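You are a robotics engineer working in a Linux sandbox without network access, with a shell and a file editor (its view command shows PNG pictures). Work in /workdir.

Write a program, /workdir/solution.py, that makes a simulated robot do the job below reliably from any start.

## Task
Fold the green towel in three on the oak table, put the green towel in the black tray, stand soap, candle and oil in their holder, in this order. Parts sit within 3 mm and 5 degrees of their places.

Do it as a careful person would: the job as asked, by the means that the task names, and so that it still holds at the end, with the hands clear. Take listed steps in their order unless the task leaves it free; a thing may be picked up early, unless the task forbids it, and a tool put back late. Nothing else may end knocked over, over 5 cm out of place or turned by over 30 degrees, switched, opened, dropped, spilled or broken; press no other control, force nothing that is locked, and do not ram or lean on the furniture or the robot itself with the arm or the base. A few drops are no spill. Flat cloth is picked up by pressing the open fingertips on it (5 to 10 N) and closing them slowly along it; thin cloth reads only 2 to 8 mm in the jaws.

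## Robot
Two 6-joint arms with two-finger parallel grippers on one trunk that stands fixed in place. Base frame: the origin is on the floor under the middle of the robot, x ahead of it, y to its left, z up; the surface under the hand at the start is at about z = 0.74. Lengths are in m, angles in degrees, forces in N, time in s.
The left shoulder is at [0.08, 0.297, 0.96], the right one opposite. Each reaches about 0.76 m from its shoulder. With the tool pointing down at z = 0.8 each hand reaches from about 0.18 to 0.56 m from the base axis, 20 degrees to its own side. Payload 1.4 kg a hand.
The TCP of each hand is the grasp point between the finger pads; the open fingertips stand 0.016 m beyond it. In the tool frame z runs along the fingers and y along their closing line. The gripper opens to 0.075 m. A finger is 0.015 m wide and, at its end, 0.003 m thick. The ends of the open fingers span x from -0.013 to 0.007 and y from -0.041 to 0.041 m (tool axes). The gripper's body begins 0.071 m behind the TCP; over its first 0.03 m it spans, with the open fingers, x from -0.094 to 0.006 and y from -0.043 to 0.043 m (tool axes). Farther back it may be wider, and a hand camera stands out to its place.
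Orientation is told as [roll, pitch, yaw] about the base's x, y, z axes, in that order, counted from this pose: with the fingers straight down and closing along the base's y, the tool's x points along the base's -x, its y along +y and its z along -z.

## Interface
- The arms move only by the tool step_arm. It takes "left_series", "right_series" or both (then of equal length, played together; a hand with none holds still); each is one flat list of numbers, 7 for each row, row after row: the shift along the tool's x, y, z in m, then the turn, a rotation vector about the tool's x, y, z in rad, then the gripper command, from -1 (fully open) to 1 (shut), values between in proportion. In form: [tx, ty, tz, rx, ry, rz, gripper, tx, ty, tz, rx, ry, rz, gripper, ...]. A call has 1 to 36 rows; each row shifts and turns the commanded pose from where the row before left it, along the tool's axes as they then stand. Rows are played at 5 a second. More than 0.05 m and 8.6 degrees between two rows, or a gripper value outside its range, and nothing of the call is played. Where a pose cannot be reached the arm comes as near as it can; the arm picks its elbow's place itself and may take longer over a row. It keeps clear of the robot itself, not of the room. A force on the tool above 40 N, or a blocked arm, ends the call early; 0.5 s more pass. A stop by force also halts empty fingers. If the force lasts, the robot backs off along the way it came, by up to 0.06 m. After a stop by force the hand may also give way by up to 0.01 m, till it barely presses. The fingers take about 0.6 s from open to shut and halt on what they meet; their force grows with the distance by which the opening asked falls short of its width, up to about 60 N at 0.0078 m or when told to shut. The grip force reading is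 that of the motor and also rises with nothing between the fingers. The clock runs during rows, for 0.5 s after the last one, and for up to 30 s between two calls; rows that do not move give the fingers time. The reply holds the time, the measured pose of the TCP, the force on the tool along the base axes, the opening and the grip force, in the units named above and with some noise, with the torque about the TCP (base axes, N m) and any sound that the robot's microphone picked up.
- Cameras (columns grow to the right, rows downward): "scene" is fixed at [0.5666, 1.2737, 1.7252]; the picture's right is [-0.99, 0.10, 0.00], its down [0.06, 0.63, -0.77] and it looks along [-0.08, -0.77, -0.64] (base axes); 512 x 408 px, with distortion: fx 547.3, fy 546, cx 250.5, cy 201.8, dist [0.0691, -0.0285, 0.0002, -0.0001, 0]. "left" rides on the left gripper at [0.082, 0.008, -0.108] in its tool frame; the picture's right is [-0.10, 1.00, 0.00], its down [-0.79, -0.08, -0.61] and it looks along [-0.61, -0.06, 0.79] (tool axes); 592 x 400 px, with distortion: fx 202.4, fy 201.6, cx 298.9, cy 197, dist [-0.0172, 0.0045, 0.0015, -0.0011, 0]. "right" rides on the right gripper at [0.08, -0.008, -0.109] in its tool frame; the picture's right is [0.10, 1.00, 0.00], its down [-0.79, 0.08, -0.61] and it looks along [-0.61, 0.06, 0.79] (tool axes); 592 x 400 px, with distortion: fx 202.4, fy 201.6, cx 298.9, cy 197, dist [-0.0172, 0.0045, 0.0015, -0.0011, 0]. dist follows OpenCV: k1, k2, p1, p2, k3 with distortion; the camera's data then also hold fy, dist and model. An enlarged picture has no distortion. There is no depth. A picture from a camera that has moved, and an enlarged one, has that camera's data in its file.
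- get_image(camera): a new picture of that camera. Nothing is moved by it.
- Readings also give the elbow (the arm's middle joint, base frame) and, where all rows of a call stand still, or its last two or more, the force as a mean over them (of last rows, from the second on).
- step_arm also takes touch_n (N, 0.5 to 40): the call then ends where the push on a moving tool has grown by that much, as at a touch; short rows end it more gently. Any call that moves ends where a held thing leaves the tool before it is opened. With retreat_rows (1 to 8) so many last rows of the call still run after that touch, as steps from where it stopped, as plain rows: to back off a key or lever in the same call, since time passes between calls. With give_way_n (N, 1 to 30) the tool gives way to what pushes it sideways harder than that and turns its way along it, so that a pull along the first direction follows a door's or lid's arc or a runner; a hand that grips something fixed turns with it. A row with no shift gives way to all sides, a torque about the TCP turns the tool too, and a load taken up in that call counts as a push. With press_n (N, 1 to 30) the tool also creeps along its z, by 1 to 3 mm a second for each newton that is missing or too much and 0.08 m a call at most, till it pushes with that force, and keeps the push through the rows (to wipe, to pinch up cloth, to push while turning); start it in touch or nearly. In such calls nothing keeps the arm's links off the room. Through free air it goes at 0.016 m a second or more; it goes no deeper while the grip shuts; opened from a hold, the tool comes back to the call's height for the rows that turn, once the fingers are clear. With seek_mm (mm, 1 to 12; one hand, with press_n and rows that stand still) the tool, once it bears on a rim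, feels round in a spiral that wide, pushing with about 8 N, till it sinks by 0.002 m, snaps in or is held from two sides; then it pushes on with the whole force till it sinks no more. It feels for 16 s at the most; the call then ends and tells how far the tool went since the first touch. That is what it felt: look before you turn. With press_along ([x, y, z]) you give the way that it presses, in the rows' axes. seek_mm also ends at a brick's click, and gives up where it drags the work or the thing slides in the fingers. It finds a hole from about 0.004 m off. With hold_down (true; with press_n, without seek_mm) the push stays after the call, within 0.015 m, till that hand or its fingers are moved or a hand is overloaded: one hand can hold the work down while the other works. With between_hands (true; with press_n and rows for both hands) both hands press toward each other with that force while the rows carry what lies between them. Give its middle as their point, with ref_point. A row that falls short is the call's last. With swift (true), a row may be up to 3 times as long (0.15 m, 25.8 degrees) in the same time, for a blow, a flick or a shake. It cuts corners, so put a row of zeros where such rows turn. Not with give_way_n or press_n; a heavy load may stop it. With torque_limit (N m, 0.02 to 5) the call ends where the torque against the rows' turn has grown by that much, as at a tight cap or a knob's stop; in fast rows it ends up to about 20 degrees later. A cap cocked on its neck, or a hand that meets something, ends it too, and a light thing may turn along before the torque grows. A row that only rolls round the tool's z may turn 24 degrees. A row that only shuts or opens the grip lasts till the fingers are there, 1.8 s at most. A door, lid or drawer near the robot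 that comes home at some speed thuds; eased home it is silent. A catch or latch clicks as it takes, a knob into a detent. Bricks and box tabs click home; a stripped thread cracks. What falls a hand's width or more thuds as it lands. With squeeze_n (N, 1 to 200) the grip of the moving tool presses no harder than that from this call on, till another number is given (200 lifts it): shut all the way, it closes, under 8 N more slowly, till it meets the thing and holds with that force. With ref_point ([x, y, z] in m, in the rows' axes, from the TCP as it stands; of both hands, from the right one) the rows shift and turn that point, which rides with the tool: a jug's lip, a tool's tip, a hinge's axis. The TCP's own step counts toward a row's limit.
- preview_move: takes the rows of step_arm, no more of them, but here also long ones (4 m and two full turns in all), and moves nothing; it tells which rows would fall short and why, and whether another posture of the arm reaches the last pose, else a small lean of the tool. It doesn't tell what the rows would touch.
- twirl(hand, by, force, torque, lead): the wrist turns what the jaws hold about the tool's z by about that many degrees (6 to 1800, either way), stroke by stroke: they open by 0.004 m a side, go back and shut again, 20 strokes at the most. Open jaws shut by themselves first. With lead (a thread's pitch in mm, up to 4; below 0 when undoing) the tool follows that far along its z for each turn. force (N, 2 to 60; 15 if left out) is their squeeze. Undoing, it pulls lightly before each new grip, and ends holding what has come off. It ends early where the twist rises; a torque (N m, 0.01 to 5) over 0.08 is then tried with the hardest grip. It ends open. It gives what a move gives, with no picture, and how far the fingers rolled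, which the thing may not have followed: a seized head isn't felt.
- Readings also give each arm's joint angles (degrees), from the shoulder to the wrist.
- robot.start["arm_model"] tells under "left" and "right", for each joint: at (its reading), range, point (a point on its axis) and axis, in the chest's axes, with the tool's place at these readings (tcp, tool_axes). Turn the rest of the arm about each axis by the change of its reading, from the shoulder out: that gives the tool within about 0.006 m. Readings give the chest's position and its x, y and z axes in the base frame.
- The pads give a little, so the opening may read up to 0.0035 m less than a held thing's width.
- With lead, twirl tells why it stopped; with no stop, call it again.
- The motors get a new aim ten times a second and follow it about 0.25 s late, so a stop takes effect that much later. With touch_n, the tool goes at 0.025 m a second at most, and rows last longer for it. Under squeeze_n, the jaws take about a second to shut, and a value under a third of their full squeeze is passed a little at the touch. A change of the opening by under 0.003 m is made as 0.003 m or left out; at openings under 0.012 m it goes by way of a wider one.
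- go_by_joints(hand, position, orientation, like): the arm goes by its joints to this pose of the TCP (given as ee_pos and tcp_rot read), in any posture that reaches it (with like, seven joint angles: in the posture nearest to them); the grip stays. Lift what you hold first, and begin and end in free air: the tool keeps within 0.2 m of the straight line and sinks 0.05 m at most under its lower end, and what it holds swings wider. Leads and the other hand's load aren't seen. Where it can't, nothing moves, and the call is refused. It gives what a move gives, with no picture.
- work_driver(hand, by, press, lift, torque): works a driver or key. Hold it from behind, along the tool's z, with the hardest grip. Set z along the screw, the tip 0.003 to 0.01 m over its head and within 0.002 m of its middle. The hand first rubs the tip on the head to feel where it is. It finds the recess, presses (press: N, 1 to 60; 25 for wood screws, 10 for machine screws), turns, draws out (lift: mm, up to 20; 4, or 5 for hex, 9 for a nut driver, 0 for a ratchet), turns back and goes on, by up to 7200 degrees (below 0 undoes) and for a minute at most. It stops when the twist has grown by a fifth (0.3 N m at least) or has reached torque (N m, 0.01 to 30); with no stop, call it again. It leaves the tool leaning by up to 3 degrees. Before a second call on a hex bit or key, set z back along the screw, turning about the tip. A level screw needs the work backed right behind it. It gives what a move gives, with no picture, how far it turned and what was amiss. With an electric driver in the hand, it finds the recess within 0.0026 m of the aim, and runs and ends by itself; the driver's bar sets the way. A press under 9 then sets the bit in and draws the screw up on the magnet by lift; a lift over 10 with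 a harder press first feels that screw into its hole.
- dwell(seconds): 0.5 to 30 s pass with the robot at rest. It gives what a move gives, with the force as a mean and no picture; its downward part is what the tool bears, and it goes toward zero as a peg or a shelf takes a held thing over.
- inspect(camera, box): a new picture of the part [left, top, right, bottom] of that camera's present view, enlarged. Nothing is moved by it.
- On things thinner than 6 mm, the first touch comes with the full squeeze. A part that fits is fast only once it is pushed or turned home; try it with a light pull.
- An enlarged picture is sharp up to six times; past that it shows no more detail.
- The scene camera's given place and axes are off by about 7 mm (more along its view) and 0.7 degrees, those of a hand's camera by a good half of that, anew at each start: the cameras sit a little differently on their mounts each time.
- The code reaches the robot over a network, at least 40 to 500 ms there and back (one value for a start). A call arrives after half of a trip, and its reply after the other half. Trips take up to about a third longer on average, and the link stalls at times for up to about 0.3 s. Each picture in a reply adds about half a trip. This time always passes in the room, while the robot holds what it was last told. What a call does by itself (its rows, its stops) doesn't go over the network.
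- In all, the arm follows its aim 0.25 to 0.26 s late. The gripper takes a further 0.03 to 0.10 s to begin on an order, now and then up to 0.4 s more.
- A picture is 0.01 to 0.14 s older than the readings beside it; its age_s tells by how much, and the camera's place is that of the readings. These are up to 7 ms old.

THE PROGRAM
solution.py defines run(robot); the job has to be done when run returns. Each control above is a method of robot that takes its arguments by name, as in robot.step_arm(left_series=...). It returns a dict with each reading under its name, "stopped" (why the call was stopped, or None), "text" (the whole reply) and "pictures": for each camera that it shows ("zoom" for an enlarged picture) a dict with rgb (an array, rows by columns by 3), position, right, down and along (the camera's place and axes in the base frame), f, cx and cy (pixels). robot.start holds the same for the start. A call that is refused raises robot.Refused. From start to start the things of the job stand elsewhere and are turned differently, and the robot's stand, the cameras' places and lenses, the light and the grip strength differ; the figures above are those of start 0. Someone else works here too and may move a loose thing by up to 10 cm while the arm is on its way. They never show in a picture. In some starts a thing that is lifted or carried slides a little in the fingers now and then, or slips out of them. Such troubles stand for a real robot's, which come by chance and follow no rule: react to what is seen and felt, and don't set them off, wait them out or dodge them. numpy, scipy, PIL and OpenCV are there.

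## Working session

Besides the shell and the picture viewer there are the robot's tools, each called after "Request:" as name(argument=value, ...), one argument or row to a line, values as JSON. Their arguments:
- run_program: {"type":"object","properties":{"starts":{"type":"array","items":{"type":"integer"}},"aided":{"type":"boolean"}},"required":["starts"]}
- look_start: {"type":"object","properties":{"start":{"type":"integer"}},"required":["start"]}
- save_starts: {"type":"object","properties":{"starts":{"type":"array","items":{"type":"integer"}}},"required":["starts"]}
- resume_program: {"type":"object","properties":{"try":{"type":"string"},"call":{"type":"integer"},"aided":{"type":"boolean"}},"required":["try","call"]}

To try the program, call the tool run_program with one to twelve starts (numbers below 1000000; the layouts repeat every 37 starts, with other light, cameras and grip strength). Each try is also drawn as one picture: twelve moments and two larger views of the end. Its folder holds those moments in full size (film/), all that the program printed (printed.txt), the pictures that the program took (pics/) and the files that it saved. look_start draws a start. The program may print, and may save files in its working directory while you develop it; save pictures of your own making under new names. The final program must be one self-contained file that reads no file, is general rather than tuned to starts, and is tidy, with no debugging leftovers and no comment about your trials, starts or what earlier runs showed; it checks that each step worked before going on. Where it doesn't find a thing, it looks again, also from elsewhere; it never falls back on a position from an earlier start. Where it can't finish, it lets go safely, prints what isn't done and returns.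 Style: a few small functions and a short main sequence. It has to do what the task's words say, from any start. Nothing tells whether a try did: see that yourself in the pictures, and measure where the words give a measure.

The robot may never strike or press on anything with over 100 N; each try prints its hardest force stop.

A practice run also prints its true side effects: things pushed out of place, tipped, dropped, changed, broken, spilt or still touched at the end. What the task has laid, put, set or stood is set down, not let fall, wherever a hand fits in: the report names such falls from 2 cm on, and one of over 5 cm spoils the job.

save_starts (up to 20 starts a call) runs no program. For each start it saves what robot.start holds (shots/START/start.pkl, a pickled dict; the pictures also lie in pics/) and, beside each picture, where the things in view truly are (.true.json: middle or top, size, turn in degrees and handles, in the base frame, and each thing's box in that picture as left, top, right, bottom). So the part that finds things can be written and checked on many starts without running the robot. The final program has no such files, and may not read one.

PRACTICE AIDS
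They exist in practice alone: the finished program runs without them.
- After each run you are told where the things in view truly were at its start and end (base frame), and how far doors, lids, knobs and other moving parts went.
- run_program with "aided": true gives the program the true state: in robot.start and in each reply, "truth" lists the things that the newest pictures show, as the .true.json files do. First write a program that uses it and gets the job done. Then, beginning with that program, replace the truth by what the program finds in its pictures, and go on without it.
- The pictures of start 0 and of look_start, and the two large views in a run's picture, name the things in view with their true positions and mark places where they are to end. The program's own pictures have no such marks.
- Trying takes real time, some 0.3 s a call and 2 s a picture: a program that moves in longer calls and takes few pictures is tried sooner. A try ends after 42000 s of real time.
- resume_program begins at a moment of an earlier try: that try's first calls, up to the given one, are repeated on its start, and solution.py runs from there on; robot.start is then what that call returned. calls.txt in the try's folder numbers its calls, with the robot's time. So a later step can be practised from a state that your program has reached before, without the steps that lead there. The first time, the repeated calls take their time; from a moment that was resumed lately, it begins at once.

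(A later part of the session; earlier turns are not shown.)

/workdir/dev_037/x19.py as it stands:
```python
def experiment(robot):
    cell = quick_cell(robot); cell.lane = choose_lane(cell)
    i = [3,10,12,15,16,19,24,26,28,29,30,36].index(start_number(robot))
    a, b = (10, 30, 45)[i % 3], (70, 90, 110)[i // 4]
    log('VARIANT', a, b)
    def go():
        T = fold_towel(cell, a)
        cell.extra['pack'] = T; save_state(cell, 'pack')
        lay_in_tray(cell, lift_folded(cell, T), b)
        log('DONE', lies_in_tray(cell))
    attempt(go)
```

```bash
cd /workdir; ls; wc dev/p*.py dev/dbg.py dev/x19.py dev/x20.py; cat dev/build.sh; cat dev/p9_main.py; cat dev/dbg.py; cat dev/x20.py
```

```text
__pycache__
dev
dev_018
dev_020
dev_023
dev_030
dev_033
dev_035
dev_037
pics
runs
shots
solution.py
start0
tmp
   275   1539  10949 dev/p0_core.py
   281   1689  13682 dev/p1_arm.py
   183   1155   9224 dev/p2_things.py
   131    829   6853 dev/p3_calib.py
   125    659   5444 dev/p4_cell.py
   400   2487  20112 dev/p5_towel.py
    37    283   1937 dev/p6_lane.py
   236   1627  12482 dev/p7_fold.py
   316   2054  16107 dev/p8_items.py
    54    224   2166 dev/p9_main.py
   172   1339  11176 dev/dbg.py
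    11     45    444 dev/x19.py
     8     44    478 dev/x20.py
  2229  13974 111054 total
#!/bin/bash
cd /workdir; cat dev/p[0-9]_*.py dev/dbg.py dev/$1.py > solution.py; python -m py_compile solution.py
python /workdir/dev/undef.py


# ---------------------------------------------------------------- the job

def clear_lane(cell, again):
    """Choose where to fold, and set the items that stand there aside."""
    if again:
        find_items(cell, True)
    plan = find_towel(cell)
    cell.lane, cell.heap = choose_lane(cell), plan.grid[::6, ::6][plan.mask[::6, ::6]] + 0.04 * UP
    log('LANE', cell.lane[:2, 3], round(np.degrees(azimuth(cell.lane[:3, 0])))) #D
    for item in sorted((cell.things[name] for name in ITEMS), key=lambda item: -item.middle[1]):
        if in_the_way(cell, cell.lane, item.middle):
            set_aside(cell, item, True)
    cell.heap = cell.heap[:0]
    save_state(cell, 'clear') #D


def do_towel(cell, again):
    """Fold the towel, unless it still lies folded from the last try, and put it in the tray."""
    try:
        plan = find_towel(cell) if cell.folded else None
        cell.folded = cell.folded and is_folded(plan) and outside(cell.tray.T, TRAY_SIZE, plan.outline).min() > 0
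        T = plan.box[0] if cell.folded else fold_towel(cell)
        cell.folded = True
        cell.extra['pack'] = T; save_state(cell, 'pack') #D
        lay_in_tray(cell, lift_folded(cell, T), cell.extra.get('lean', 45))
        if not lies_in_tray(cell):
            raise Failed("the towel does not lie folded in the tray")
    except Failed as trouble:
        log('TROUBLE', trouble); corners(cell, 'fail', [0.45, 0, 0.8], 0.5) #D
        put_down(cell)
        raise


def do_item(name):
    def step(cell, again):
        find_items(cell, again)
        if not cell.seated:
            draw_holder_near(cell)
        stand_in_holder(cell, cell.things[name])
    return step


def persist(cell, step, tries):
    """Try a step till it works; between the tries the hands are opened and taken away."""
    for attempt in range(tries):
        try:
            return step(cell, attempt > 0)
        except Failed as trouble:
            log('FAILED', trouble, [x.name for x in traceback.extract_tb(trouble.__traceback__)][1:]) #D
            set_jaws(cell.arms, WIDEST, squeeze_n=200)
            save_state(cell, 'fail') #D
    raise Failed("it failed too often")


# ---- development harness (not part of the final program)
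import sys, time, pickle, traceback, os
np.set_printoptions(precision=3, suppress=True, linewidth=220)
NAMES={'table':'oak table','tray':'black tray','holder':'stone holder','soap':'guest soap','candle':'votive candle','oil':'bath oil','towel':'green towel'}
class Spy:
    def __init__(s, robot):
        s.r, s.start, s.Refused, s.n, s.truth, s.t0 = robot, robot.start, robot.Refused, 0, {}, time.time()
        s.note(robot.start)
    def note(s, r):
        for t in r.get('truth', []) or []: s.truth[t['name']] = t
    def __getattr__(s, name):
        def call(**kw):
            t = time.time(); r = getattr(s.r, name)(**kw); s.n += 1; s.note(r)
            if 'time' in r and 'left_ee_pos' in r:
                arms = [a for a in ('left', 'right') if a + '_series' in kw]
                extra = [l for l in r['text'].split('\n') if 'short' in l or not l.startswith(('left', 'right', 'chest', 'time', 'stopped'))]
                print('  #%d t=%.0f/%.0f' % (s.n, r['time'], time.time() - s.t0), *['%s%d %s w%.1f F%s' % (a[0].upper(), len(kw[a + '_series']) // 7, np.array(r[a + '_ee_pos']), 1000 * r[a + '_grip_width'], np.round(r[a + '_ft_force']).astype(int)) for a in arms],
                      {k: v for k, v in kw.items() if 'series' not in k} or '', (r['stopped'] or '')[:110], extra or '', [r[a + '_joint angles'] for a in arms] if 'force on' in (r['stopped'] or '') or 'blocked' in (r['stopped'] or '') or 'short by' in r['text'] else '')
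            return r
        return call
def log(*a): print(*a)
def save_state(cell, tag):
    d = dict(n=cell.robot.n, read=[a.read[:3, 3] for a in cell.arms], first=cell.scene.first, errors=[c.errors for c in (cell.left, cell.right, cell.scene)], things={k: t.T for k, t in cell.things.items()},
             opening=[a.opening for a in cell.arms], start=cell.robot.start, extra=getattr(cell, 'extra', {}), lane=cell.lane, seated={i.name: T for i, T in cell.seated.items()})
    pickle.dump(d, open('state_%s.pkl' % tag, 'wb')); pickle.dump(d, open('state_%s.%d.pkl' % (tag, cell.robot.n), 'wb')); print('STATE', tag, 'call', cell.robot.n)
def load_state(robot, tag):
    """Find the saved state that belongs to this resumed moment."""
    import glob
    now = robot.start
    for f in sorted(glob.glob('/workdir/runs/*/state_%s.*pkl' % tag), reverse=True):
        d = pickle.load(open(f, 'rb'))
        if 'read' not in d or max(norm(p - now[a + '_ee_pos']) for p, a in zip(d['read'], ('left', 'right'))) > 0.004: continue
        print('loaded', f)
        robot.start = d['start']; cell = Cell(robot); robot.n = d['n']
        for c, e in zip((cell.left, cell.right, cell.scene), d['errors']): c.errors = e
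        for k, T in d['things'].items(): cell.things[k].T = T
        for a, o in zip(cell.arms, d['opening']): a.take(now); a.opening = o
        cell.extra, cell.lane, cell.seated = d['extra'], d.get('lane'), {cell.things[n]: T for n, T in d.get('seated', {}).items()}
        return cell
def truth(cell, name):
    return cell.robot.truth.get(NAMES[name])
def mine(cell, p):
    """True points in the calibrated frame."""
    return apply(upright(0, cell.scene.errors[6]), p) + getattr(cell, 'extra', {}).get('gauge', 0)
def report_things(cell):
    cell.extra['gauge'] = 0
    cell.extra['gauge'] = at(np.mean([cell.things[n].T[:3, 3] - mine(cell, truth(cell, n)['centre']) for n in ('soap', 'candle')], 0), 0)
    for n, t in cell.things.items():
        k = truth(cell, n) or (cell.robot.truth.get('guest tray') if n == 'tray' else None)
        if k and t.T is not None:
            print('   ', n, ((t.T[:2, 3] - mine(cell, k.get('centre', k.get('top')))[:2]) * 1000).round(1),
                  round(wrap(np.degrees(azimuth(t.T[:3, 0]) - cell.scene.errors[6]) - k['yaw'] - (90 if n in ('table', 'tray') else 0), 360 if n == 'holder' else 180), 1))
def img8(v): return np.ascontiguousarray((np.clip(v.rgb if hasattr(v, 'rgb') else v, 0, 1) * 255).astype(np.uint8))
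SHOT = [0]
def shot(im, tag):
    SHOT[0] += 1; cv2.imwrite('dbg_%02d_%s.png' % (SHOT[0], tag), (im if getattr(im, 'dtype', 0) == np.uint8 else img8(im))[..., ::-1])
def run(robot):
    sys.stdout = open('log.txt', 'w', buffering=1)
    try: experiment(Spy(robot))
    except Exception: traceback.print_exc(file=sys.stdout); print('EXC', file=sys.stderr)
def corners(cell, tag=None, c=None, size=0.36):
    v = cell.scene.look()
    t = truth(cell, 'towel')
    k = mine(cell, np.array(t['own_corners'])) if t else np.zeros((0, 3))
    if tag:
        m = np.array(c)
        z = cell.scene.zoom(v, [m + d for d in ring(size, 0, count=8) * 0.8] + [m + [0, 0, 0.1]]); im = img8(z)
        for i, p in enumerate(z.pixels(k)): cv2.putText(im, str(i), tuple(np.clip(p, -999, 999).astype(int)), 0, 0.5, (255, 0, 0), 1)
        shot(im, tag)
    return k
def handshot(arm, tag):
    shot(img8(arm.look())[:300, 100:490].copy(), tag)
def show_plan(cell, plan, tag, marks=()):
    """Top view: robot at the bottom, its left on the left."""
    im = np.zeros((*plan.grid.shape[:2], 3), np.uint8)
    for v in plan.views:
        px = v.pixels(plan.grid); ok = v.shows(px, 1) & (sample(hidden_by_arms(cell, v), px) < 0.5); im[ok] = img8(sample(v.rgb, px))[ok]
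    cv2.drawContours(im, cv2.findContours(plan.mask.astype(np.uint8), cv2.RETR_LIST, cv2.CHAIN_APPROX_NONE)[0], -1, (0, 0, 255), 1)
    px = lambda p: tuple(int(round(a)) for a in plan.cell_of(p))
    for tip in plan.tips: cv2.line(im, px(tip.point), px(tip.point + 0.03 * tip.inward), (0, 255, 255), 1)
    for p in marks: cv2.circle(im, px(p), 7, (255, 255, 255), 1)
    t = truth(cell, 'towel')
    if t:
        for i, p in enumerate(mine(cell, np.array(t['own_corners']))): cv2.circle(im, px(p), 2, (255, 0, 0) if p[2] < 0.76 else (255, 0, 255), -1)
    shot(np.ascontiguousarray(im.transpose(1, 0, 2)[::-1, ::-1]), tag)
def true_pose(cell, thing):
    k = truth(cell, thing.name)
    if k and 'gauge' in cell.extra: return upright(mine(cell, k.get('centre', k.get('top'))), rad(k.get('yaw', 0)) + cell.scene.errors[6])
def true_error(cell, thing):
    T = true_pose(cell, thing)
    if T is not None: return np.r_[1000 * (thing.middle - T[:3, 3]), wrap(np.degrees(azimuth(thing.T[:3, 0]) - azimuth(T[:3, 0])), 180) * (thing.name in ('soap', 'holder'))].round(1)
def true_in_holder(cell, item):
    H, T = true_pose(cell, cell.holder), true_pose(cell, item)
    if T is not None:
        R = inverse(H) @ T; return item.name, (1000 * (R[:2, 3] - SEATS[item.name])).round(1), round(T[2, 3] - item.size[2] / 2 - TABLE, 4), round(wrap(np.degrees(azimuth(R[:3, 0])), 180), 1)
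def show_fit(view, things, tag):
    im = img8(view); im[view.hidden] //= 2
    for t in things:
        loops = [t.outline(view)] + (RIMS if t.name == 'holder' else [])
        for l in loops: cv2.polylines(im, [(np.clip(view.pixels(apply(t.T, l)), -1e4, 1e4) * 16).round().astype(np.int32)], True, (0, 255, 255), 1, cv2.LINE_AA, 4)
    shot(im, tag)
def in_tray(cell):
    t = truth(cell, 'towel')
    if not t: return ''
    F = true_pose(cell, cell.tray); F = F if F is not None else cell.tray.T @ upright(0, np.pi / 2)
    return (1000 * apply(inverse(F), mine(cell, t['centre']))[:2]).round()
def attempt(f, *a):
    try: return f(*a) or True
    except Failed as e: print('FAILED', f.__name__, e, [x.name for x in traceback.extract_tb(e.__traceback__)][1:])
def grips(cell):
    if 'truth' not in cell.robot.start: return ''
    k = corners(cell); out = []
    for a in filter(holds_cloth, cell.arms):
        d = np.linalg.norm(k - a.tip, axis=1); out.append('%s:c%d@%d' % (a.name[0], d.argmin(), 1000 * d.min()))
    return ' '.join(out)
def pack_truth(cell):
    t = truth(cell, 'towel')
    if not t: return ''
    k = mine(cell, np.array(t['own_corners'])); lo = k[np.argsort(k[:, 2])[:2]]; e = lo[0] - lo[1]; F = upright(at(lo.mean(0), TABLE), azimuth(e))
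    k = apply(inverse(F), k[np.argsort(k[:, 2])]); k[:, 1] = abs(k[:, 1])
    return (1000 * k).round().astype(int).tolist(), t['lies_open'], t['top_z']
def dump(cell, tag, view, thing):
    with open('views.pkl', 'ab') as f:
        pickle.dump(dict(tag=tag, name=thing.name, rgb=(np.clip(view.rgb, 0, 1) * 255).astype(np.uint8), T=view.T, f=view.f, c=view.c, hidden=np.packbits(view.hidden), hand=view.hand, things={k: t.T for k, t in cell.things.items()}, true=true_pose(cell, thing), raw=truth(cell, thing.name)), f)
def in_lane(cell):
    if 'truth' not in cell.robot.start: return ''
    k = apply(inverse(cell.lane), corners(cell)); k = k[np.argsort(k[:, 2])]
    k = np.vstack([p[np.argsort(-p[:, 1])] for p in (k[:2], k[2:])])
    return (1000 * k).round().astype(int).tolist()
def start_number(robot):
    p = np.array(robot.start['pictures']['scene']['position'])
    return min(range(37), key=lambda n: norm(p - pickle.load(open('/workdir/shots/%d/start.pkl' % n, 'rb'))['pictures']['scene']['position']))
def quick_cell(robot):
    """A cell with the calibration of an earlier run of the same start."""
    import glob
    cell = Cell(robot); cell.extra = {}; print('START', start_number(robot))
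    for f in sorted(glob.glob('/workdir/runs/*/state_cal.pkl'), reverse=True):
        d = pickle.load(open(f, 'rb'))
        if 'first' in d and np.allclose(d['first'], cell.scene.first) and len(d['errors'][0]) == len(cell.left.errors):
            for c, e in zip((cell.left, cell.right, cell.scene), d['errors']): c.errors = e
            for k, T in d['things'].items(): cell.things[k].T = T
            cell.extra = d['extra']; break
    else:
        get_bearings(cell)
        if 'truth' in robot.start: report_things(cell)
    save_state(cell, 'cal')
    return cell
def hang_shot(cell, holder, tag):
    arm = holder.other; ims = []
    for place in ([0.3, 0.28 * arm.side, holder.tip[2] - 0.17], [0.58, 0.25 * arm.side, holder.tip[2] - 0.17]):
        place = np.array(place); toward = azimuth(holder.tip - place)
        T = max((pose(place, tool(toward + rad(d), rad(t))) for d in (0, 10, -10, 20, -20) for t in (105, 95)), key=lambda T: min(arm.slack(T), 3))
        try: move({arm: arm.arc(T)}, rest=1)
        except Failed: pass
        ims.append(img8(arm.look())[:290, 170:430][::-1, ::-1])
    shot(np.ascontiguousarray(np.hstack(ims)), tag)
    log('CORNERS', tag, (1000 * (corners(cell) - holder.tip)).round().astype(int).tolist())
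def tauten(cell, n=10):
    L, R = cell.arms; pulls = []; d = unit(at(L.tip - R.tip, 0)); out = []
    for i in range(n):
        r = cell.robot.step_arm(left_series=[*(L.read[:3, :3].T @ d * 0.004), 0, 0, 0, 1] + [0, 0, 0, 0, 0, 0, 1], right_series=[*(R.read[:3, :3].T @ d * -0.004), 0, 0, 0, 1] + [0, 0, 0, 0, 0, 0, 1])
        L.take(r); R.take(r); pulls.append((np.array(r['right_ft_force']) - r['left_ft_force']) @ d / 2)
        out.append('%.3f:%.1f' % (norm(L.tip - R.tip), pulls[-1]))
        if pulls[-1] > min(pulls) + 3.5: break
    print('tauten', *out)
    return norm(L.tip - R.tip)
def corner_error(cell, p):
    t = truth(cell, 'towel')
    if not t: return ''
    k = mine(cell, np.array(t['own_corners'])); return (1000 * (p - k[np.linalg.norm(k - p, axis=1).argmin()])).round().astype(int)
def experiment(robot):
    cell = quick_cell(robot)
    cell.extra['lean'] = (25, 40, 55)[start_number(robot) % 3]; log('VARIANT', cell.extra['lean'])
    if attempt(persist, cell, clear_lane, 4):
        attempt(persist, cell, do_towel, 4); save_state(cell, 'towel')
    for name in ITEMS: attempt(persist, cell, do_item(name), 4)
    park(*cell.arms); cell.scene.look()
    log('RESULT', [true_in_holder(cell, cell.things[n]) for n in ITEMS], pack_truth(cell), in_tray(cell))
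```

```bash
cd /workdir; cat dev/p0_core.py dev/p1_arm.py
```

```text
"""Fold the towel in three, lay it in the tray, then stand soap, candle and oil in their holder."""
from collections import namedtuple
from functools import cached_property, lru_cache
from itertools import chain, permutations, product

import cv2
import numpy as np
from scipy import ndimage, optimize
from scipy.spatial import ConvexHull, distance
from scipy.spatial.transform import Rotation

TABLE = 0.74
TABLE_SIZE = (0.69, 1.18)
TRAY_SIZE = (0.359, 0.229)
TRAY_FLOOR, TRAY_RIM = TABLE + 0.005, TABLE + 0.022
UP = np.array([0.0, 0.0, 1.0])
DOWN = np.diag([-1.0, 1.0, -1.0])
rad = np.radians


class Failed(Exception):
    """A step did not work."""


# ---------------------------------------------------------------- geometry

def norm(v):
    return float(np.linalg.norm(v))


def unit(v):
    return np.asarray(v, float) / max(norm(v), 1e-12)


def heading(angle):
    return np.array([np.cos(angle), np.sin(angle), 0.0])


def azimuth(v):
    return float(np.arctan2(v[1], v[0]))


def wrap(angle, period=2 * np.pi):
    return (angle + period / 2) % period - period / 2


def at(point, z):
    return np.array([point[0], point[1], z], float)


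def turn(vector):
    return cv2.Rodrigues(np.array(vector, float))[0]


def turn_between(a, b):
    return Rotation.from_matrix(a[:3, :3].T @ b[:3, :3]).as_rotvec()


def pose(p, R=np.eye(3)):
    T = np.eye(4)
    T[:3, :3], T[:3, 3] = R, p
    return T


def motion(x):
    """The pose given by a shift and a rotation vector."""
    return pose(x[:3], turn(x[3:6]))


def upright(p, yaw):
    return pose(p, turn(yaw * UP))


def inverse(T):
    return pose(-T[:3, :3].T @ T[:3, 3], T[:3, :3].T)


def shifted(T, by):
    return pose(T[:3, 3] + by, T[:3, :3])


def blend(a, b, share):
    return pose(a[:3, 3] + share * (b[:3, 3] - a[:3, 3]), a[:3, :3] @ turn(share * turn_between(a, b)))


def apply(T, points):
    return np.asarray(points, float) @ T[:3, :3].T + T[:3, 3]


def tool(yaw, tilt=0.0, toward=None):
    """Tool axes: fingers down, turned by yaw, then leaning by tilt so that they point toward an azimuth."""
    toward = yaw if toward is None else toward
    return turn(tilt * heading(toward - np.pi / 2)) @ turn(yaw * UP) @ DOWN


def outside(T, size, points):
    """Signed distance in the plane from a rectangle to points; below zero inside it."""
    d = np.abs(apply(inverse(T), points)[..., :2]) - np.array(size[:2]) / 2
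    return np.linalg.norm(np.maximum(d, 0), axis=-1) + np.minimum(d.max(-1), 0)


def ring(radius, z, centre=(0, 0), count=32):
    a = np.linspace(0, 2 * np.pi, count, endpoint=False)
    return np.column_stack([centre[0] + radius * np.cos(a), centre[1] + radius * np.sin(a), np.full(count, z)])


def rectangle(size, z=0.0, centre=(0, 0)):
    return np.array([[centre[0] + a * size[0] / 2, centre[1] + b * size[1] / 2, z]
                     for a, b in ((1, 1), (-1, 1), (-1, -1), (1, -1))])


def along_loop(loop, step):
    """Points spread along a closed polygon, and its direction at each."""
    points, ways = [], []
    for a, b in zip(loop, np.roll(loop, -1, 0)):
        count = max(1, round(norm(b - a) / step))
        points += [a + (b - a) * (i + 0.5) / count for i in range(count)]
        ways += [unit(b - a)] * count
    return np.array(points), np.array(ways)


# ---------------------------------------------------------------- kinematics

UPPER_ARM, FOREARM, WRIST_DROP = 0.264, 0.25224, 0.074
WRIST = np.array([-0.044, 0.0, -0.1663])
FOREARM_KINK = rad(13.76)
JOINT_RANGE = rad([[-140, -60, 26, -88, -88, -118], [140, 118, 146, 88, 88, 118]])


def joints_for(shoulder, T, offsets=0.0):
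    """Joint angles for a tool pose, and the degrees left to the nearest limit (below zero: out of reach)."""
    w = apply(T, WRIST) - shoulder
    swing = azimuth(w)
    M = turn(-swing * UP) @ T[:3, :3]
    pitch = np.arctan2(-M[0, 2], -M[2, 2])
    r = np.hypot(w[0], w[1]) - 0.02 + WRIST_DROP * np.sin(pitch)
    h = w[2] + WRIST_DROP * np.cos(pitch)
    c = (r * r + h * h - UPPER_ARM ** 2 - FOREARM ** 2) / (2 * UPPER_ARM * FOREARM)
    bend = np.arccos(np.clip(c, -1, 1))
    lift = np.arctan2(r, h) - np.arctan2(FOREARM * np.sin(bend), UPPER_ARM + FOREARM * np.cos(bend))
    q = np.array([swing, lift, bend, wrap(np.pi + pitch - lift - bend - FOREARM_KINK),
                  np.arcsin(np.clip(M[1, 2], -1, 1)), np.arctan2(-M[1, 0], M[1, 1])])
    slack = np.degrees(min((q - offsets - JOINT_RANGE[0]).min(), (JOINT_RANGE[1] - q + offsets).min()))
    return q, slack - 100 * max(abs(c) - 1, 0)


def pose_for(shoulder, q):
    pitch = q[1] + q[2] + q[3] + FOREARM_KINK - np.pi
    r = 0.02 + UPPER_ARM * np.sin(q[1]) + FOREARM * np.sin(q[1] + q[2]) - WRIST_DROP * np.sin(pitch)
    h = UPPER_ARM * np.cos(q[1]) + FOREARM * np.cos(q[1] + q[2]) - WRIST_DROP * np.cos(pitch)
    R = turn(q[0] * UP) @ turn([0, pitch, 0]) @ turn([q[4], 0, 0]) @ turn(q[5] * UP) @ DOWN
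    return pose(shoulder + r * heading(q[0]) + h * UP - R @ WRIST, R)


# ---------------------------------------------------------------- pictures

WOOD = np.array([1.0, 0.72, 0.42])


def pose_of_picture(picture):
    axes = np.column_stack([picture[key] for key in ("right", "down", "along")])
    return pose(picture["position"], Rotation.from_matrix(axes).as_matrix())


class View:
    """A picture with its camera model and the colour classes of its pixels."""

    def __init__(self, picture, gains=1.0):
        self.rgb = (picture["rgb"] * (np.ones(3) * gains / 255)).astype(np.float32)
        self.size = np.array(self.rgb.shape[1::-1])
        self.stated = self.T = pose_of_picture(picture)
        self.f = np.array([picture["f"], picture.get("fy", picture["f"])], float)
        self.c = np.array([picture["cx"], picture["cy"]], float)
        self.dist = np.array(picture.get("dist", np.zeros(5)), float)
        self.hidden = np.zeros(self.rgb.shape[:2], bool)

    def pixels(self, points, T=None):
        local = apply(inverse(self.T if T is None else T), points)
        x, y = np.moveaxis(local[..., :2] / np.maximum(local[..., 2:], 1e-3), -1, 0)
        k1, k2, p1, p2, k3 = self.dist
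        r2 = np.minimum(x * x + y * y, 4.0)
        gain = 1 + r2 * (k1 + r2 * (k2 + r2 * k3))
        near = r2 < 4.0
        u = x * gain + near * (2 * p1 * x * y + p2 * (r2 + 2 * x * x))
        v = y * gain + near * (2 * p2 * x * y + p1 * (r2 + 2 * y * y))
        return np.stack([u, v], -1) * self.f + self.c

    def rays(self, pixels):
        plain = (np.asarray(pixels, float) - self.c) / self.f
        flat = cv2.undistortPoints(plain.reshape(-1, 1, 2), np.eye(3), self.dist).reshape(plain.shape)
        return np.concatenate([flat, np.ones_like(flat[..., :1])], -1) @ self.T[:3, :3].T

    def on_plane(self, pixels, z=TABLE):
        rays = self.rays(pixels)
        return self.T[:3, 3] + rays * (z - self.T[2, 3]) / np.minimum(rays[..., 2:], -1e-3)

    def shows(self, pixels, border=0):
        return np.all((pixels >= border) & (pixels <= self.size - 1 - border), axis=-1)

    def scale(self, point):
        """Pixels per metre at a point."""
        return self.f[0] / max(apply(inverse(self.T), point)[2], 0.02)

    def cover(self, points, border=0):
        """The pixels covered by the convex hull of some points, with a border so many pixels wide."""
        image = np.zeros(self.size[::-1], np.uint8)
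        loop = cv2.convexHull(np.clip(self.pixels(points), -1e4, 1e4).round().astype(np.int32))
        cv2.fillConvexPoly(image, loop, 1)
        cv2.polylines(image, [loop], True, 1, int(np.clip(2 * border, 1, 250)))
        return image > 0

    @cached_property
    def smooth(self):
        return cv2.split(cv2.GaussianBlur(self.rgb, (0, 0), 0.7))

    @cached_property
    def hsv(self):
        return cv2.split(cv2.cvtColor(cv2.merge(self.smooth), cv2.COLOR_RGB2HSV))

    def mask(self, colour):
        h, s, v = self.hsv
        return {"wood": lambda: (h > 26) & (h < 40) & (s > 0.49) & (s < 0.75) & (v > 0.3),
                "bare": lambda: (h > 22) & (h < 42) & (s > 0.46) & (v > 0.2),
                "stone": lambda: (h > 15) & (h < 55) & (s < 0.44) & (v > 0.45),
                "black": lambda: (v < 0.2) | ((s < 0.4) & (v < 0.62) & ((h < 50) | (s < 0.15))),
                "towel": lambda: (h > 38) & (h < 170) & (np.log(cv2.merge(self.smooth) + 0.02) @ [-0.62, 1, -0.38] > 0.06),
                "hem": lambda: (h > 20) & (h < 70) & (s > 0.1) & (s < 0.46) & (v > 0.3),
                "soap": lambda: (h > 265) & (h < 358) & (s > 0.12) & (s < 0.55) & (v > 0.2),
                "candle": lambda: ((h < 21) | (h > 355)) & (s > 0.58) & (v > 0.25),
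                "oil": lambda: (h > 205) & (h < 262) & (s > 0.35) & (v > 0.12)}[colour]()

    def contrast(self, name):
        """An image in which the named thing is brighter than what lies round it; the own hand is left out."""
        r, g, b = self.smooth
        image = {"table": lambda: r - b, "tray": lambda: b - r, "holder": lambda: b,
                 "soap": lambda: np.clip(3 * (b - g) / (r + g + b + 0.1), -0.15, 0.12),
                 "candle": lambda: np.clip((r - 1.5 * g) / (r + g + 0.1), -0.03, 0.2),
                 "oil": lambda: np.clip((b - 0.42 * r) / (r + b + 0.04), -1, 0.4)}[name]()
        return np.where(self.hidden, np.nan, image)


def sample(image, pixels):
    """Values of an image at pixels, zero outside of it."""
    pixels = np.clip(pixels, -1e4, 1e4).astype(np.float32)
    grid = pixels if pixels.ndim == 3 else pixels[None]
    values = cv2.remap(np.asarray(image, np.float32), grid, None, cv2.INTER_LINEAR)
    return values if pixels.ndim == 3 else values[0]


def plan_grid(T, half, step):
    """A square grid of points in the x-y plane of a pose; columns run along its x."""
    line = np.arange(-round(half / step), round(half / step) + 1) * step
    x, y = np.meshgrid(line, line)
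    return apply(T, np.stack([x, y, 0 * x], -1))


def white_balance(picture):
    """Gains that give the oak its usual colour in this camera."""
    view = View(picture)
    colours = sample(view.rgb, view.pixels(plan_grid(pose([0.53, -0.1, TABLE]), 0.25, 0.005))).reshape(-1, 3)
    oak = colours[(colours[:, 0] > 1.5 * colours[:, 2]) & (colours[:, 0] > 1.15 * colours[:, 1]) & (colours[:, 0] > 0.3)]
    return WOOD / np.median(oak / oak[:, :1], axis=0) if len(oak) > 50 else np.ones(3)


def blobs(mask, least):
    """Pixel lists of a mask's connected parts, the largest first."""
    count, labels, stats, _ = cv2.connectedComponentsWithStats(mask.astype(np.uint8))
    order = sorted(range(1, count), key=lambda i: -stats[i, cv2.CC_STAT_AREA])
    return [np.argwhere(labels == i)[:, ::-1].astype(float) for i in order if stats[i, cv2.CC_STAT_AREA] >= least]


def hull_middle(pixels):
    """Centre and area of the convex hull of some pixels."""
    m = cv2.moments(cv2.convexHull((pixels - pixels[0]).astype(np.float32)))
    return pixels[0] + np.array([m["m10"], m["m01"]]) / max(m["m00"], 1e-9), m["m00"]


# ---------------------------------------------------------------- cameras and arms

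TIP, WIDEST = 0.016, 0.075
CAMERA_PLACE = np.array([0.081, 0.0, -0.109])
DECK, POSTS = np.array([0.17, 0.44, 0.872]), np.array([[0.06, 0.3], [0.0, 0.0], [0.06, -0.3]])
ELBOW_ROOM = 0.012
USUAL_SAG = rad([0.3, 0.25, 0.6, 0.3])


class Camera:
    """Takes pictures and gives them their calibrated pose."""

    def __init__(self, robot, name, leeway):
        self.robot, self.name = robot, name
        self.leeway, self.errors = leeway, np.zeros(len(leeway))
        self.first = pose_of_picture(robot.start["pictures"][name])
        self.gains = white_balance(robot.start["pictures"][name])

    def look(self):
        return self.view_of(self.robot.get_image(camera=self.name)["pictures"][self.name])

    def zoom(self, view, points):
        """An enlarged picture of the part of the present view that holds some points."""
        pixels = np.clip(view.pixels(points), 0, view.size - 1)
        half = (view.size - 1) / 2 * np.clip((np.ptp(pixels, axis=0) / view.size).max(), 1 / 6, 1)
        middle = np.clip((pixels.min(0) + pixels.max(0)) / 2, half, view.size - 1 - half)
        reply = self.robot.inspect(camera=self.name, box=[int(v) for v in np.r_[middle - half, middle + half]])
        return self.view_of(reply["pictures"]["zoom"], view)

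    def view_of(self, picture, whole=None):
        view = View(picture, self.gains)
        view.source, view.lens = self, (whole or view).stated
        view.T = self.camera_pose(view)
        return view


class SceneCamera(Camera):
    def __init__(self, robot):
        super().__init__(robot, "scene", np.r_[0.007, 0.007, 0.012, rad([0.7, 0.7, 0.7, 1.5])])

    def camera_pose(self, view):
        return upright(0, self.errors[6]) @ self.first @ motion(self.errors) @ inverse(self.first) @ view.stated


def gravity_loads(q):
    """How hard gravity turns the four joints that carry the hand, each on a scale of about one."""
    pitch = q[1] + q[2] + q[3] + FOREARM_KINK - np.pi
    hand = -0.8 * np.sin(pitch) - 0.1 * np.cos(pitch)
    fore = np.sin(q[1] + q[2]) + 0.35 * hand
    return np.array([np.sin(q[1]) + 0.6 * fore, fore, hand, -np.sin(q[4]) * np.cos(pitch)])


def hand_parts(width):
    """The two fingers and the body of the gripper, as corners of convex shapes in the tool frame."""
    finger = np.array([[x, width / 2 + y, z] for z, xs, thick in (
        (TIP, (-0.011, 0.005), 0.003), (-0.04, (-0.025, 0.011), 0.017), (-0.064, (-0.03, 0.011), 0.021))
        for x in xs for y in (0, thick)])
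    return finger, finger * [1, -1, 1], np.array(list(product((-0.094, 0.01), (-0.043, 0.043), (-0.067, -0.1))))


CAMERA_BODY = np.array(list(product((0.064, 0.1), (-0.024, 0.024), (-0.095, -0.13))))
ENVELOPE = np.vstack([list(product(np.linspace(*xs, 4), np.linspace(-half, half, 5), zs)) for xs, half, zs in (
    ((-0.011, 0.005), 0.039, [TIP]), ((-0.018, 0.008), 0.046, [-0.012]), ((-0.088, 0.01), 0.062, [-0.047, -0.079]),
    ((0.065, 0.096), 0.008, [-0.112, -0.135]), ((-0.061, -0.027), 0.017, [-0.13, -0.16, -0.19]))])


@lru_cache(None)
def hand_faces(width):
    return [ConvexHull(part).equations for part in hand_parts(width) + (CAMERA_BODY,)]


def clearance(T, width, points):
    """How far a hand with this opening keeps from some points."""
    local = apply(inverse(T), points)
    return min((local @ faces[:, :3].T + faces[:, 3]).max(1).min(initial=1.0) for faces in hand_faces(round(width, 3)))


def lowest_point(T):
    return apply(T, np.vstack(hand_parts(WIDEST) + (CAMERA_BODY,)))[:, 2].min()


class Arm(Camera):
    """An arm with its hand camera. Its errors are those of the joints, their sag, the camera and the shoulder."""

    def __init__(self, robot, name):
        super().__init__(robot, name, np.r_[rad([1.0] * 3 + [2.0] * 3), rad([0.3] * 4), [0.005] * 3, rad([0.4] * 3),
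                                            [0.002] * 3, rad([0.4, 0.9, 0.3])])
        self.side = 1 if name == "left" else -1
        self.shoulder = np.array([0.06, 0.3 * self.side, 0.96])
        self.opening, self.other = WIDEST, None
        self.take(robot.start)
        self.mount = inverse(self.read) @ self.first

    def take(self, reply):
        axes = Rotation.from_euler("xyz", reply[self.name + "_tcp_rot"], degrees=True).as_matrix() @ DOWN
        self.read = pose(reply[self.name + "_ee_pos"], axes)
        self.width = reply[self.name + "_grip_width"]

    def slip(self, q):
        return self.errors[:6] + np.r_[0, (USUAL_SAG + self.errors[6:10]) * gravity_loads(q), 0]

    def stand(self):
        return pose(self.shoulder) @ motion(self.errors[16:]) @ pose(-self.shoulder)

    def to_true(self, read):
        q = joints_for(self.shoulder, read)[0]
        return self.stand() @ pose_for(self.shoulder, q + self.slip(q))

    def to_read(self, T):
        q = joints_for(self.shoulder, inverse(self.stand()) @ T)[0]
        return pose_for(self.shoulder, q - self.slip(q))

    @property
    def T(self):
        return self.to_true(self.read)

    @property
    def tip(self):
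        return apply(self.T, TIP * UP)

    def hand_pose(self, view):
        return self.to_true(view.lens @ inverse(self.mount))

    def camera_pose(self, view):
        on_mount = pose(CAMERA_PLACE) @ motion(self.errors[10:16]) @ pose(-CAMERA_PLACE) @ self.mount
        return self.hand_pose(view) @ on_mount @ inverse(view.lens) @ view.stated

    def view_of(self, picture, whole=None):
        view = super().view_of(picture, whole)
        view.hand = self.hand_pose(view)
        view.hidden = np.any([view.cover(apply(view.hand, part), view.f[0] / 60) for part in hand_parts(self.width)], 0)
        return view

    def slack(self, T):
        return joints_for(self.shoulder, T, self.errors[:6])[1]

    def within_range(self, read):
        """A pose as read, leant outward about the fingertips or else bent, as far as the joints' ranges ask."""
        tip, axis = pose(apply(read, TIP * UP)), heading(self.bearing(read[:3, 3]) - np.pi / 2)
        leant = (tip @ pose(0, turn(lean * axis)) @ inverse(tip) @ read for lean in rad(np.arange(0, 15, 0.5)))
        bent = pose_for(self.shoulder, np.clip(joints_for(self.shoulder, read)[0], *JOINT_RANGE))
        return next((T for T in leant if joints_for(self.shoulder, T)[1] >= 0), bent)

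    def bearing(self, point):
        return azimuth(point - self.shoulder)

    def balls(self, T):
        """Balls (x, y, z, radius) that enclose the arm in a pose."""
        q = joints_for(self.shoulder, T)[0]
        out = heading(q[0])
        elbow = self.shoulder + (0.02 + UPPER_ARM * np.sin(q[1])) * out + UPPER_ARM * np.cos(q[1]) * UP
        wrist = elbow + FOREARM * (np.sin(q[1] + q[2]) * out + np.cos(q[1] + q[2]) * UP)
        links = np.vstack([np.linspace(self.shoulder, elbow, 5), np.linspace(elbow, wrist, 6)[1:]])
        hand = apply(T, [WRIST, [-0.044, 0, -0.1], [-0.005, 0, -0.045], [0, 0, 0], [0.03, 0, -0.12], CAMERA_PLACE])
        motor = hand[0] + 0.06 * np.cross(unit(hand[0] - wrist), heading(q[0] + np.pi / 2))
        return np.column_stack([np.vstack([links, motor, hand]), [0.045] * 8 + [0.052, 0.055, 0.045, 0.045, 0.062, 0.042, 0.025, 0.025, 0.034]])

    def reaches(self, T, slack=8):
        """Whether a pose lies well within the joints' ranges and keeps the hand off the robot's body."""
        if self.slack(T) < slack:
            return False
        hand = apply(self.to_read(T), ENVELOPE)
        return (np.abs(hand) > DECK).any(1).all() and distance.cdist(hand[:, :2], POSTS).min() > 0.07

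    def allows(self, T, slack=8, room=ELBOW_ROOM):
        """Whether it reaches a pose clear of the other arm, as that stands now."""
        return self.reaches(T, slack) and gap_between({self: T, self.other: self.other.T}) > room

    def eased(self, T):
        """A pose, or else the nearest one farther out or farther to the arm's own side that it allows."""
        out, aside = heading(self.bearing(T[:3, 3])), np.array([0.0, self.side, 0.0])
        steps = sorted(product(np.arange(0, 0.11, 0.02), repeat=2), key=sum)
        return next((U for U in (shifted(T, a * out + b * aside) for a, b in steps) if self.allows(U, 2)), T)

    def leaning(self, point, yaw=None, least=0, slack=8):
        """The pose with the fingertips at a point, leaning out or in no more than it must; None out of reach."""
        toward = self.bearing(point)
        for tilt in rad(np.r_[least:125:2, -2:-40:-2]):
            T = pose(point, tool(toward if yaw is None else yaw, tilt, toward)) @ pose(-TIP * UP)
            if self.slack(T) >= slack:
                return T
        return None

    def raised(self, T, height):
        """A pose lifted till the whole hand is above a height, leaning outward where the reach asks for it."""
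        axis, least = heading(self.bearing(T[:3, 3]) - np.pi / 2), min(self.slack(T), 6)
        leant = [pose(T[:3, 3], turn(lean * axis) @ T[:3, :3]) for lean in rad(range(0, 60, 3))]
        lifted = (shifted(U, max(height - lowest_point(U), 0) * UP) for U in leant)
        return next((U for U in lifted if self.slack(U) >= least - 0.01), shifted(T, max(height - lowest_point(T), 0) * UP))

    def parked(self):
        return self.leaning(self.shoulder + 0.25 * heading(self.side * rad(100)) + 0.05 * UP, least=16)

    def arc(self, T, start=None, count=12):
        """Poses on the way to a pose on which all joints turn evenly."""
        a, b = (joints_for(self.shoulder, end)[0] for end in (self.T if start is None else start, T))
        return [pose_for(self.shoulder, q) for q in np.linspace(a, b, count + 1)[1:]]


def gap_between(poses):
    """How far the two arms keep from each other in the given poses."""
    a, b = (arm.balls(arm.to_read(T)) for arm, T in poses.items())
    return float((np.linalg.norm(a[:, None, :3] - b[:, :3], axis=-1) - a[:, None, 3] - b[:, 3]).min())


# ---------------------------------------------------------------- motion

def play(rows, **options):
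    """Play rows of (pose as read, opening) for one arm or both; returns why it stopped early, or None."""
    last = {arm: arm.read for arm in rows}
    for first in range(0, len(next(iter(rows.values()))), 36):
        series = {arm: [] for arm in rows}
        for arm in rows:
            for T, arm.opening in rows[arm][first:first + 36]:
                series[arm] += [*apply(inverse(last[arm]), T[:3, 3]), *turn_between(last[arm], T),
                                np.clip(1 - 2 * arm.opening / WIDEST, -1, 1)]
                last[arm] = T
        try:
            reply = arm.robot.step_arm(**{a.name + "_series": [float(v) for v in series[a]] for a in rows}, **options)
        except arm.robot.Refused as refusal:
            raise Failed(f"a move was refused: {refusal}")
        for arm in rows:
            arm.take(reply)
        if reply["stopped"]:
            return reply["stopped"]
    return None


def rows_along(paths, step, rest):
    """Rows that take arms in step through lists of true poses, and then let them rest."""
    stations = {arm: [arm.read] + [arm.to_read(T) for T in path] for arm, path in paths.items()}
    lengths = np.max([[max(norm(b[:3, 3] - a[:3, 3]) / step, norm(turn_between(a, b)) / min(0.13, 5 * step), 1e-6)
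                       for a, b in zip(poses, poses[1:])] for poses in stations.values()], axis=0)
    marks = np.r_[0, np.cumsum(lengths)]
    places = np.interp(np.linspace(0, marks[-1], int(marks[-1]) + 2)[1:], marks, np.arange(len(marks)))
    rows, last = {arm: [] for arm in paths}, {arm: arm.read for arm in paths}
    for place in np.r_[places, [places[-1]] * rest]:
        i = min(int(place), len(lengths) - 1)
        now = {arm: arm.within_range(blend(poses[i], poses[i + 1], place - i)) for arm, poses in stations.items()}
        parts = 1 + int(max(max(norm((T - last[arm])[:3, 3]) / 0.049, norm(turn_between(T, last[arm])) / 0.148) for arm, T in now.items()))
        for arm, T in now.items():
            rows[arm] += [(blend(last[arm], T, (part + 1) / parts), arm.opening) for part in range(parts)]
        last = now
    return rows


def move(paths, step=0.04, rest=0):
    """Take one arm, or both in step, through lists of true poses, by rows no longer than step."""
    for _ in range(2):
        stopped = play(rows_along(paths, step, rest))
        if stopped:
            raise Failed("a move was stopped: " + stopped)
        paths = {arm: path[-1:] for arm, path in paths.items()}
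        short = max(norm((arm.T - path[0])[:3, 3]) for arm, path in paths.items())
        if not 0.03 < short < 0.09:
            break
        log('OFF', round(short, 3)) #D
    if short > 0.03:
        raise Failed("a hand did not get where it was sent")


def settle(arm, T, within=0.001):
    """Go straight to a nearby pose, and make up for what the soft joints fall short by."""
    for _ in range(4):
        move({arm: [T]}, step=0.02, rest=1)
        if norm(arm.T[:3, 3] - T[:3, 3]) < within:
            return


def set_jaws(arms, opening, rows=4, **options):
    return play({arm: [(arm.read, value) for value in np.linspace(min(arm.width, WIDEST), opening, rows + 1)[1:]]
                 for arm in arms}, **options)


def press(arms, force, openings, wiggle=0.0):
    """Let hands sink straight down till they bear on something with a force, while the jaws take some openings."""
    rows = {arm: [(shifted(arm.read, wiggle * (i < 9) * heading(1.4 * i)) @ pose([0.0006 * (i % 2 == 0), 0, 0]), value)
                  for i, value in enumerate(openings)] for arm in arms}
    return play(rows, press_n=force, press_along=[float(v) for v in -unit(sum(arm.T[2, :3] for arm in arms))])
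```

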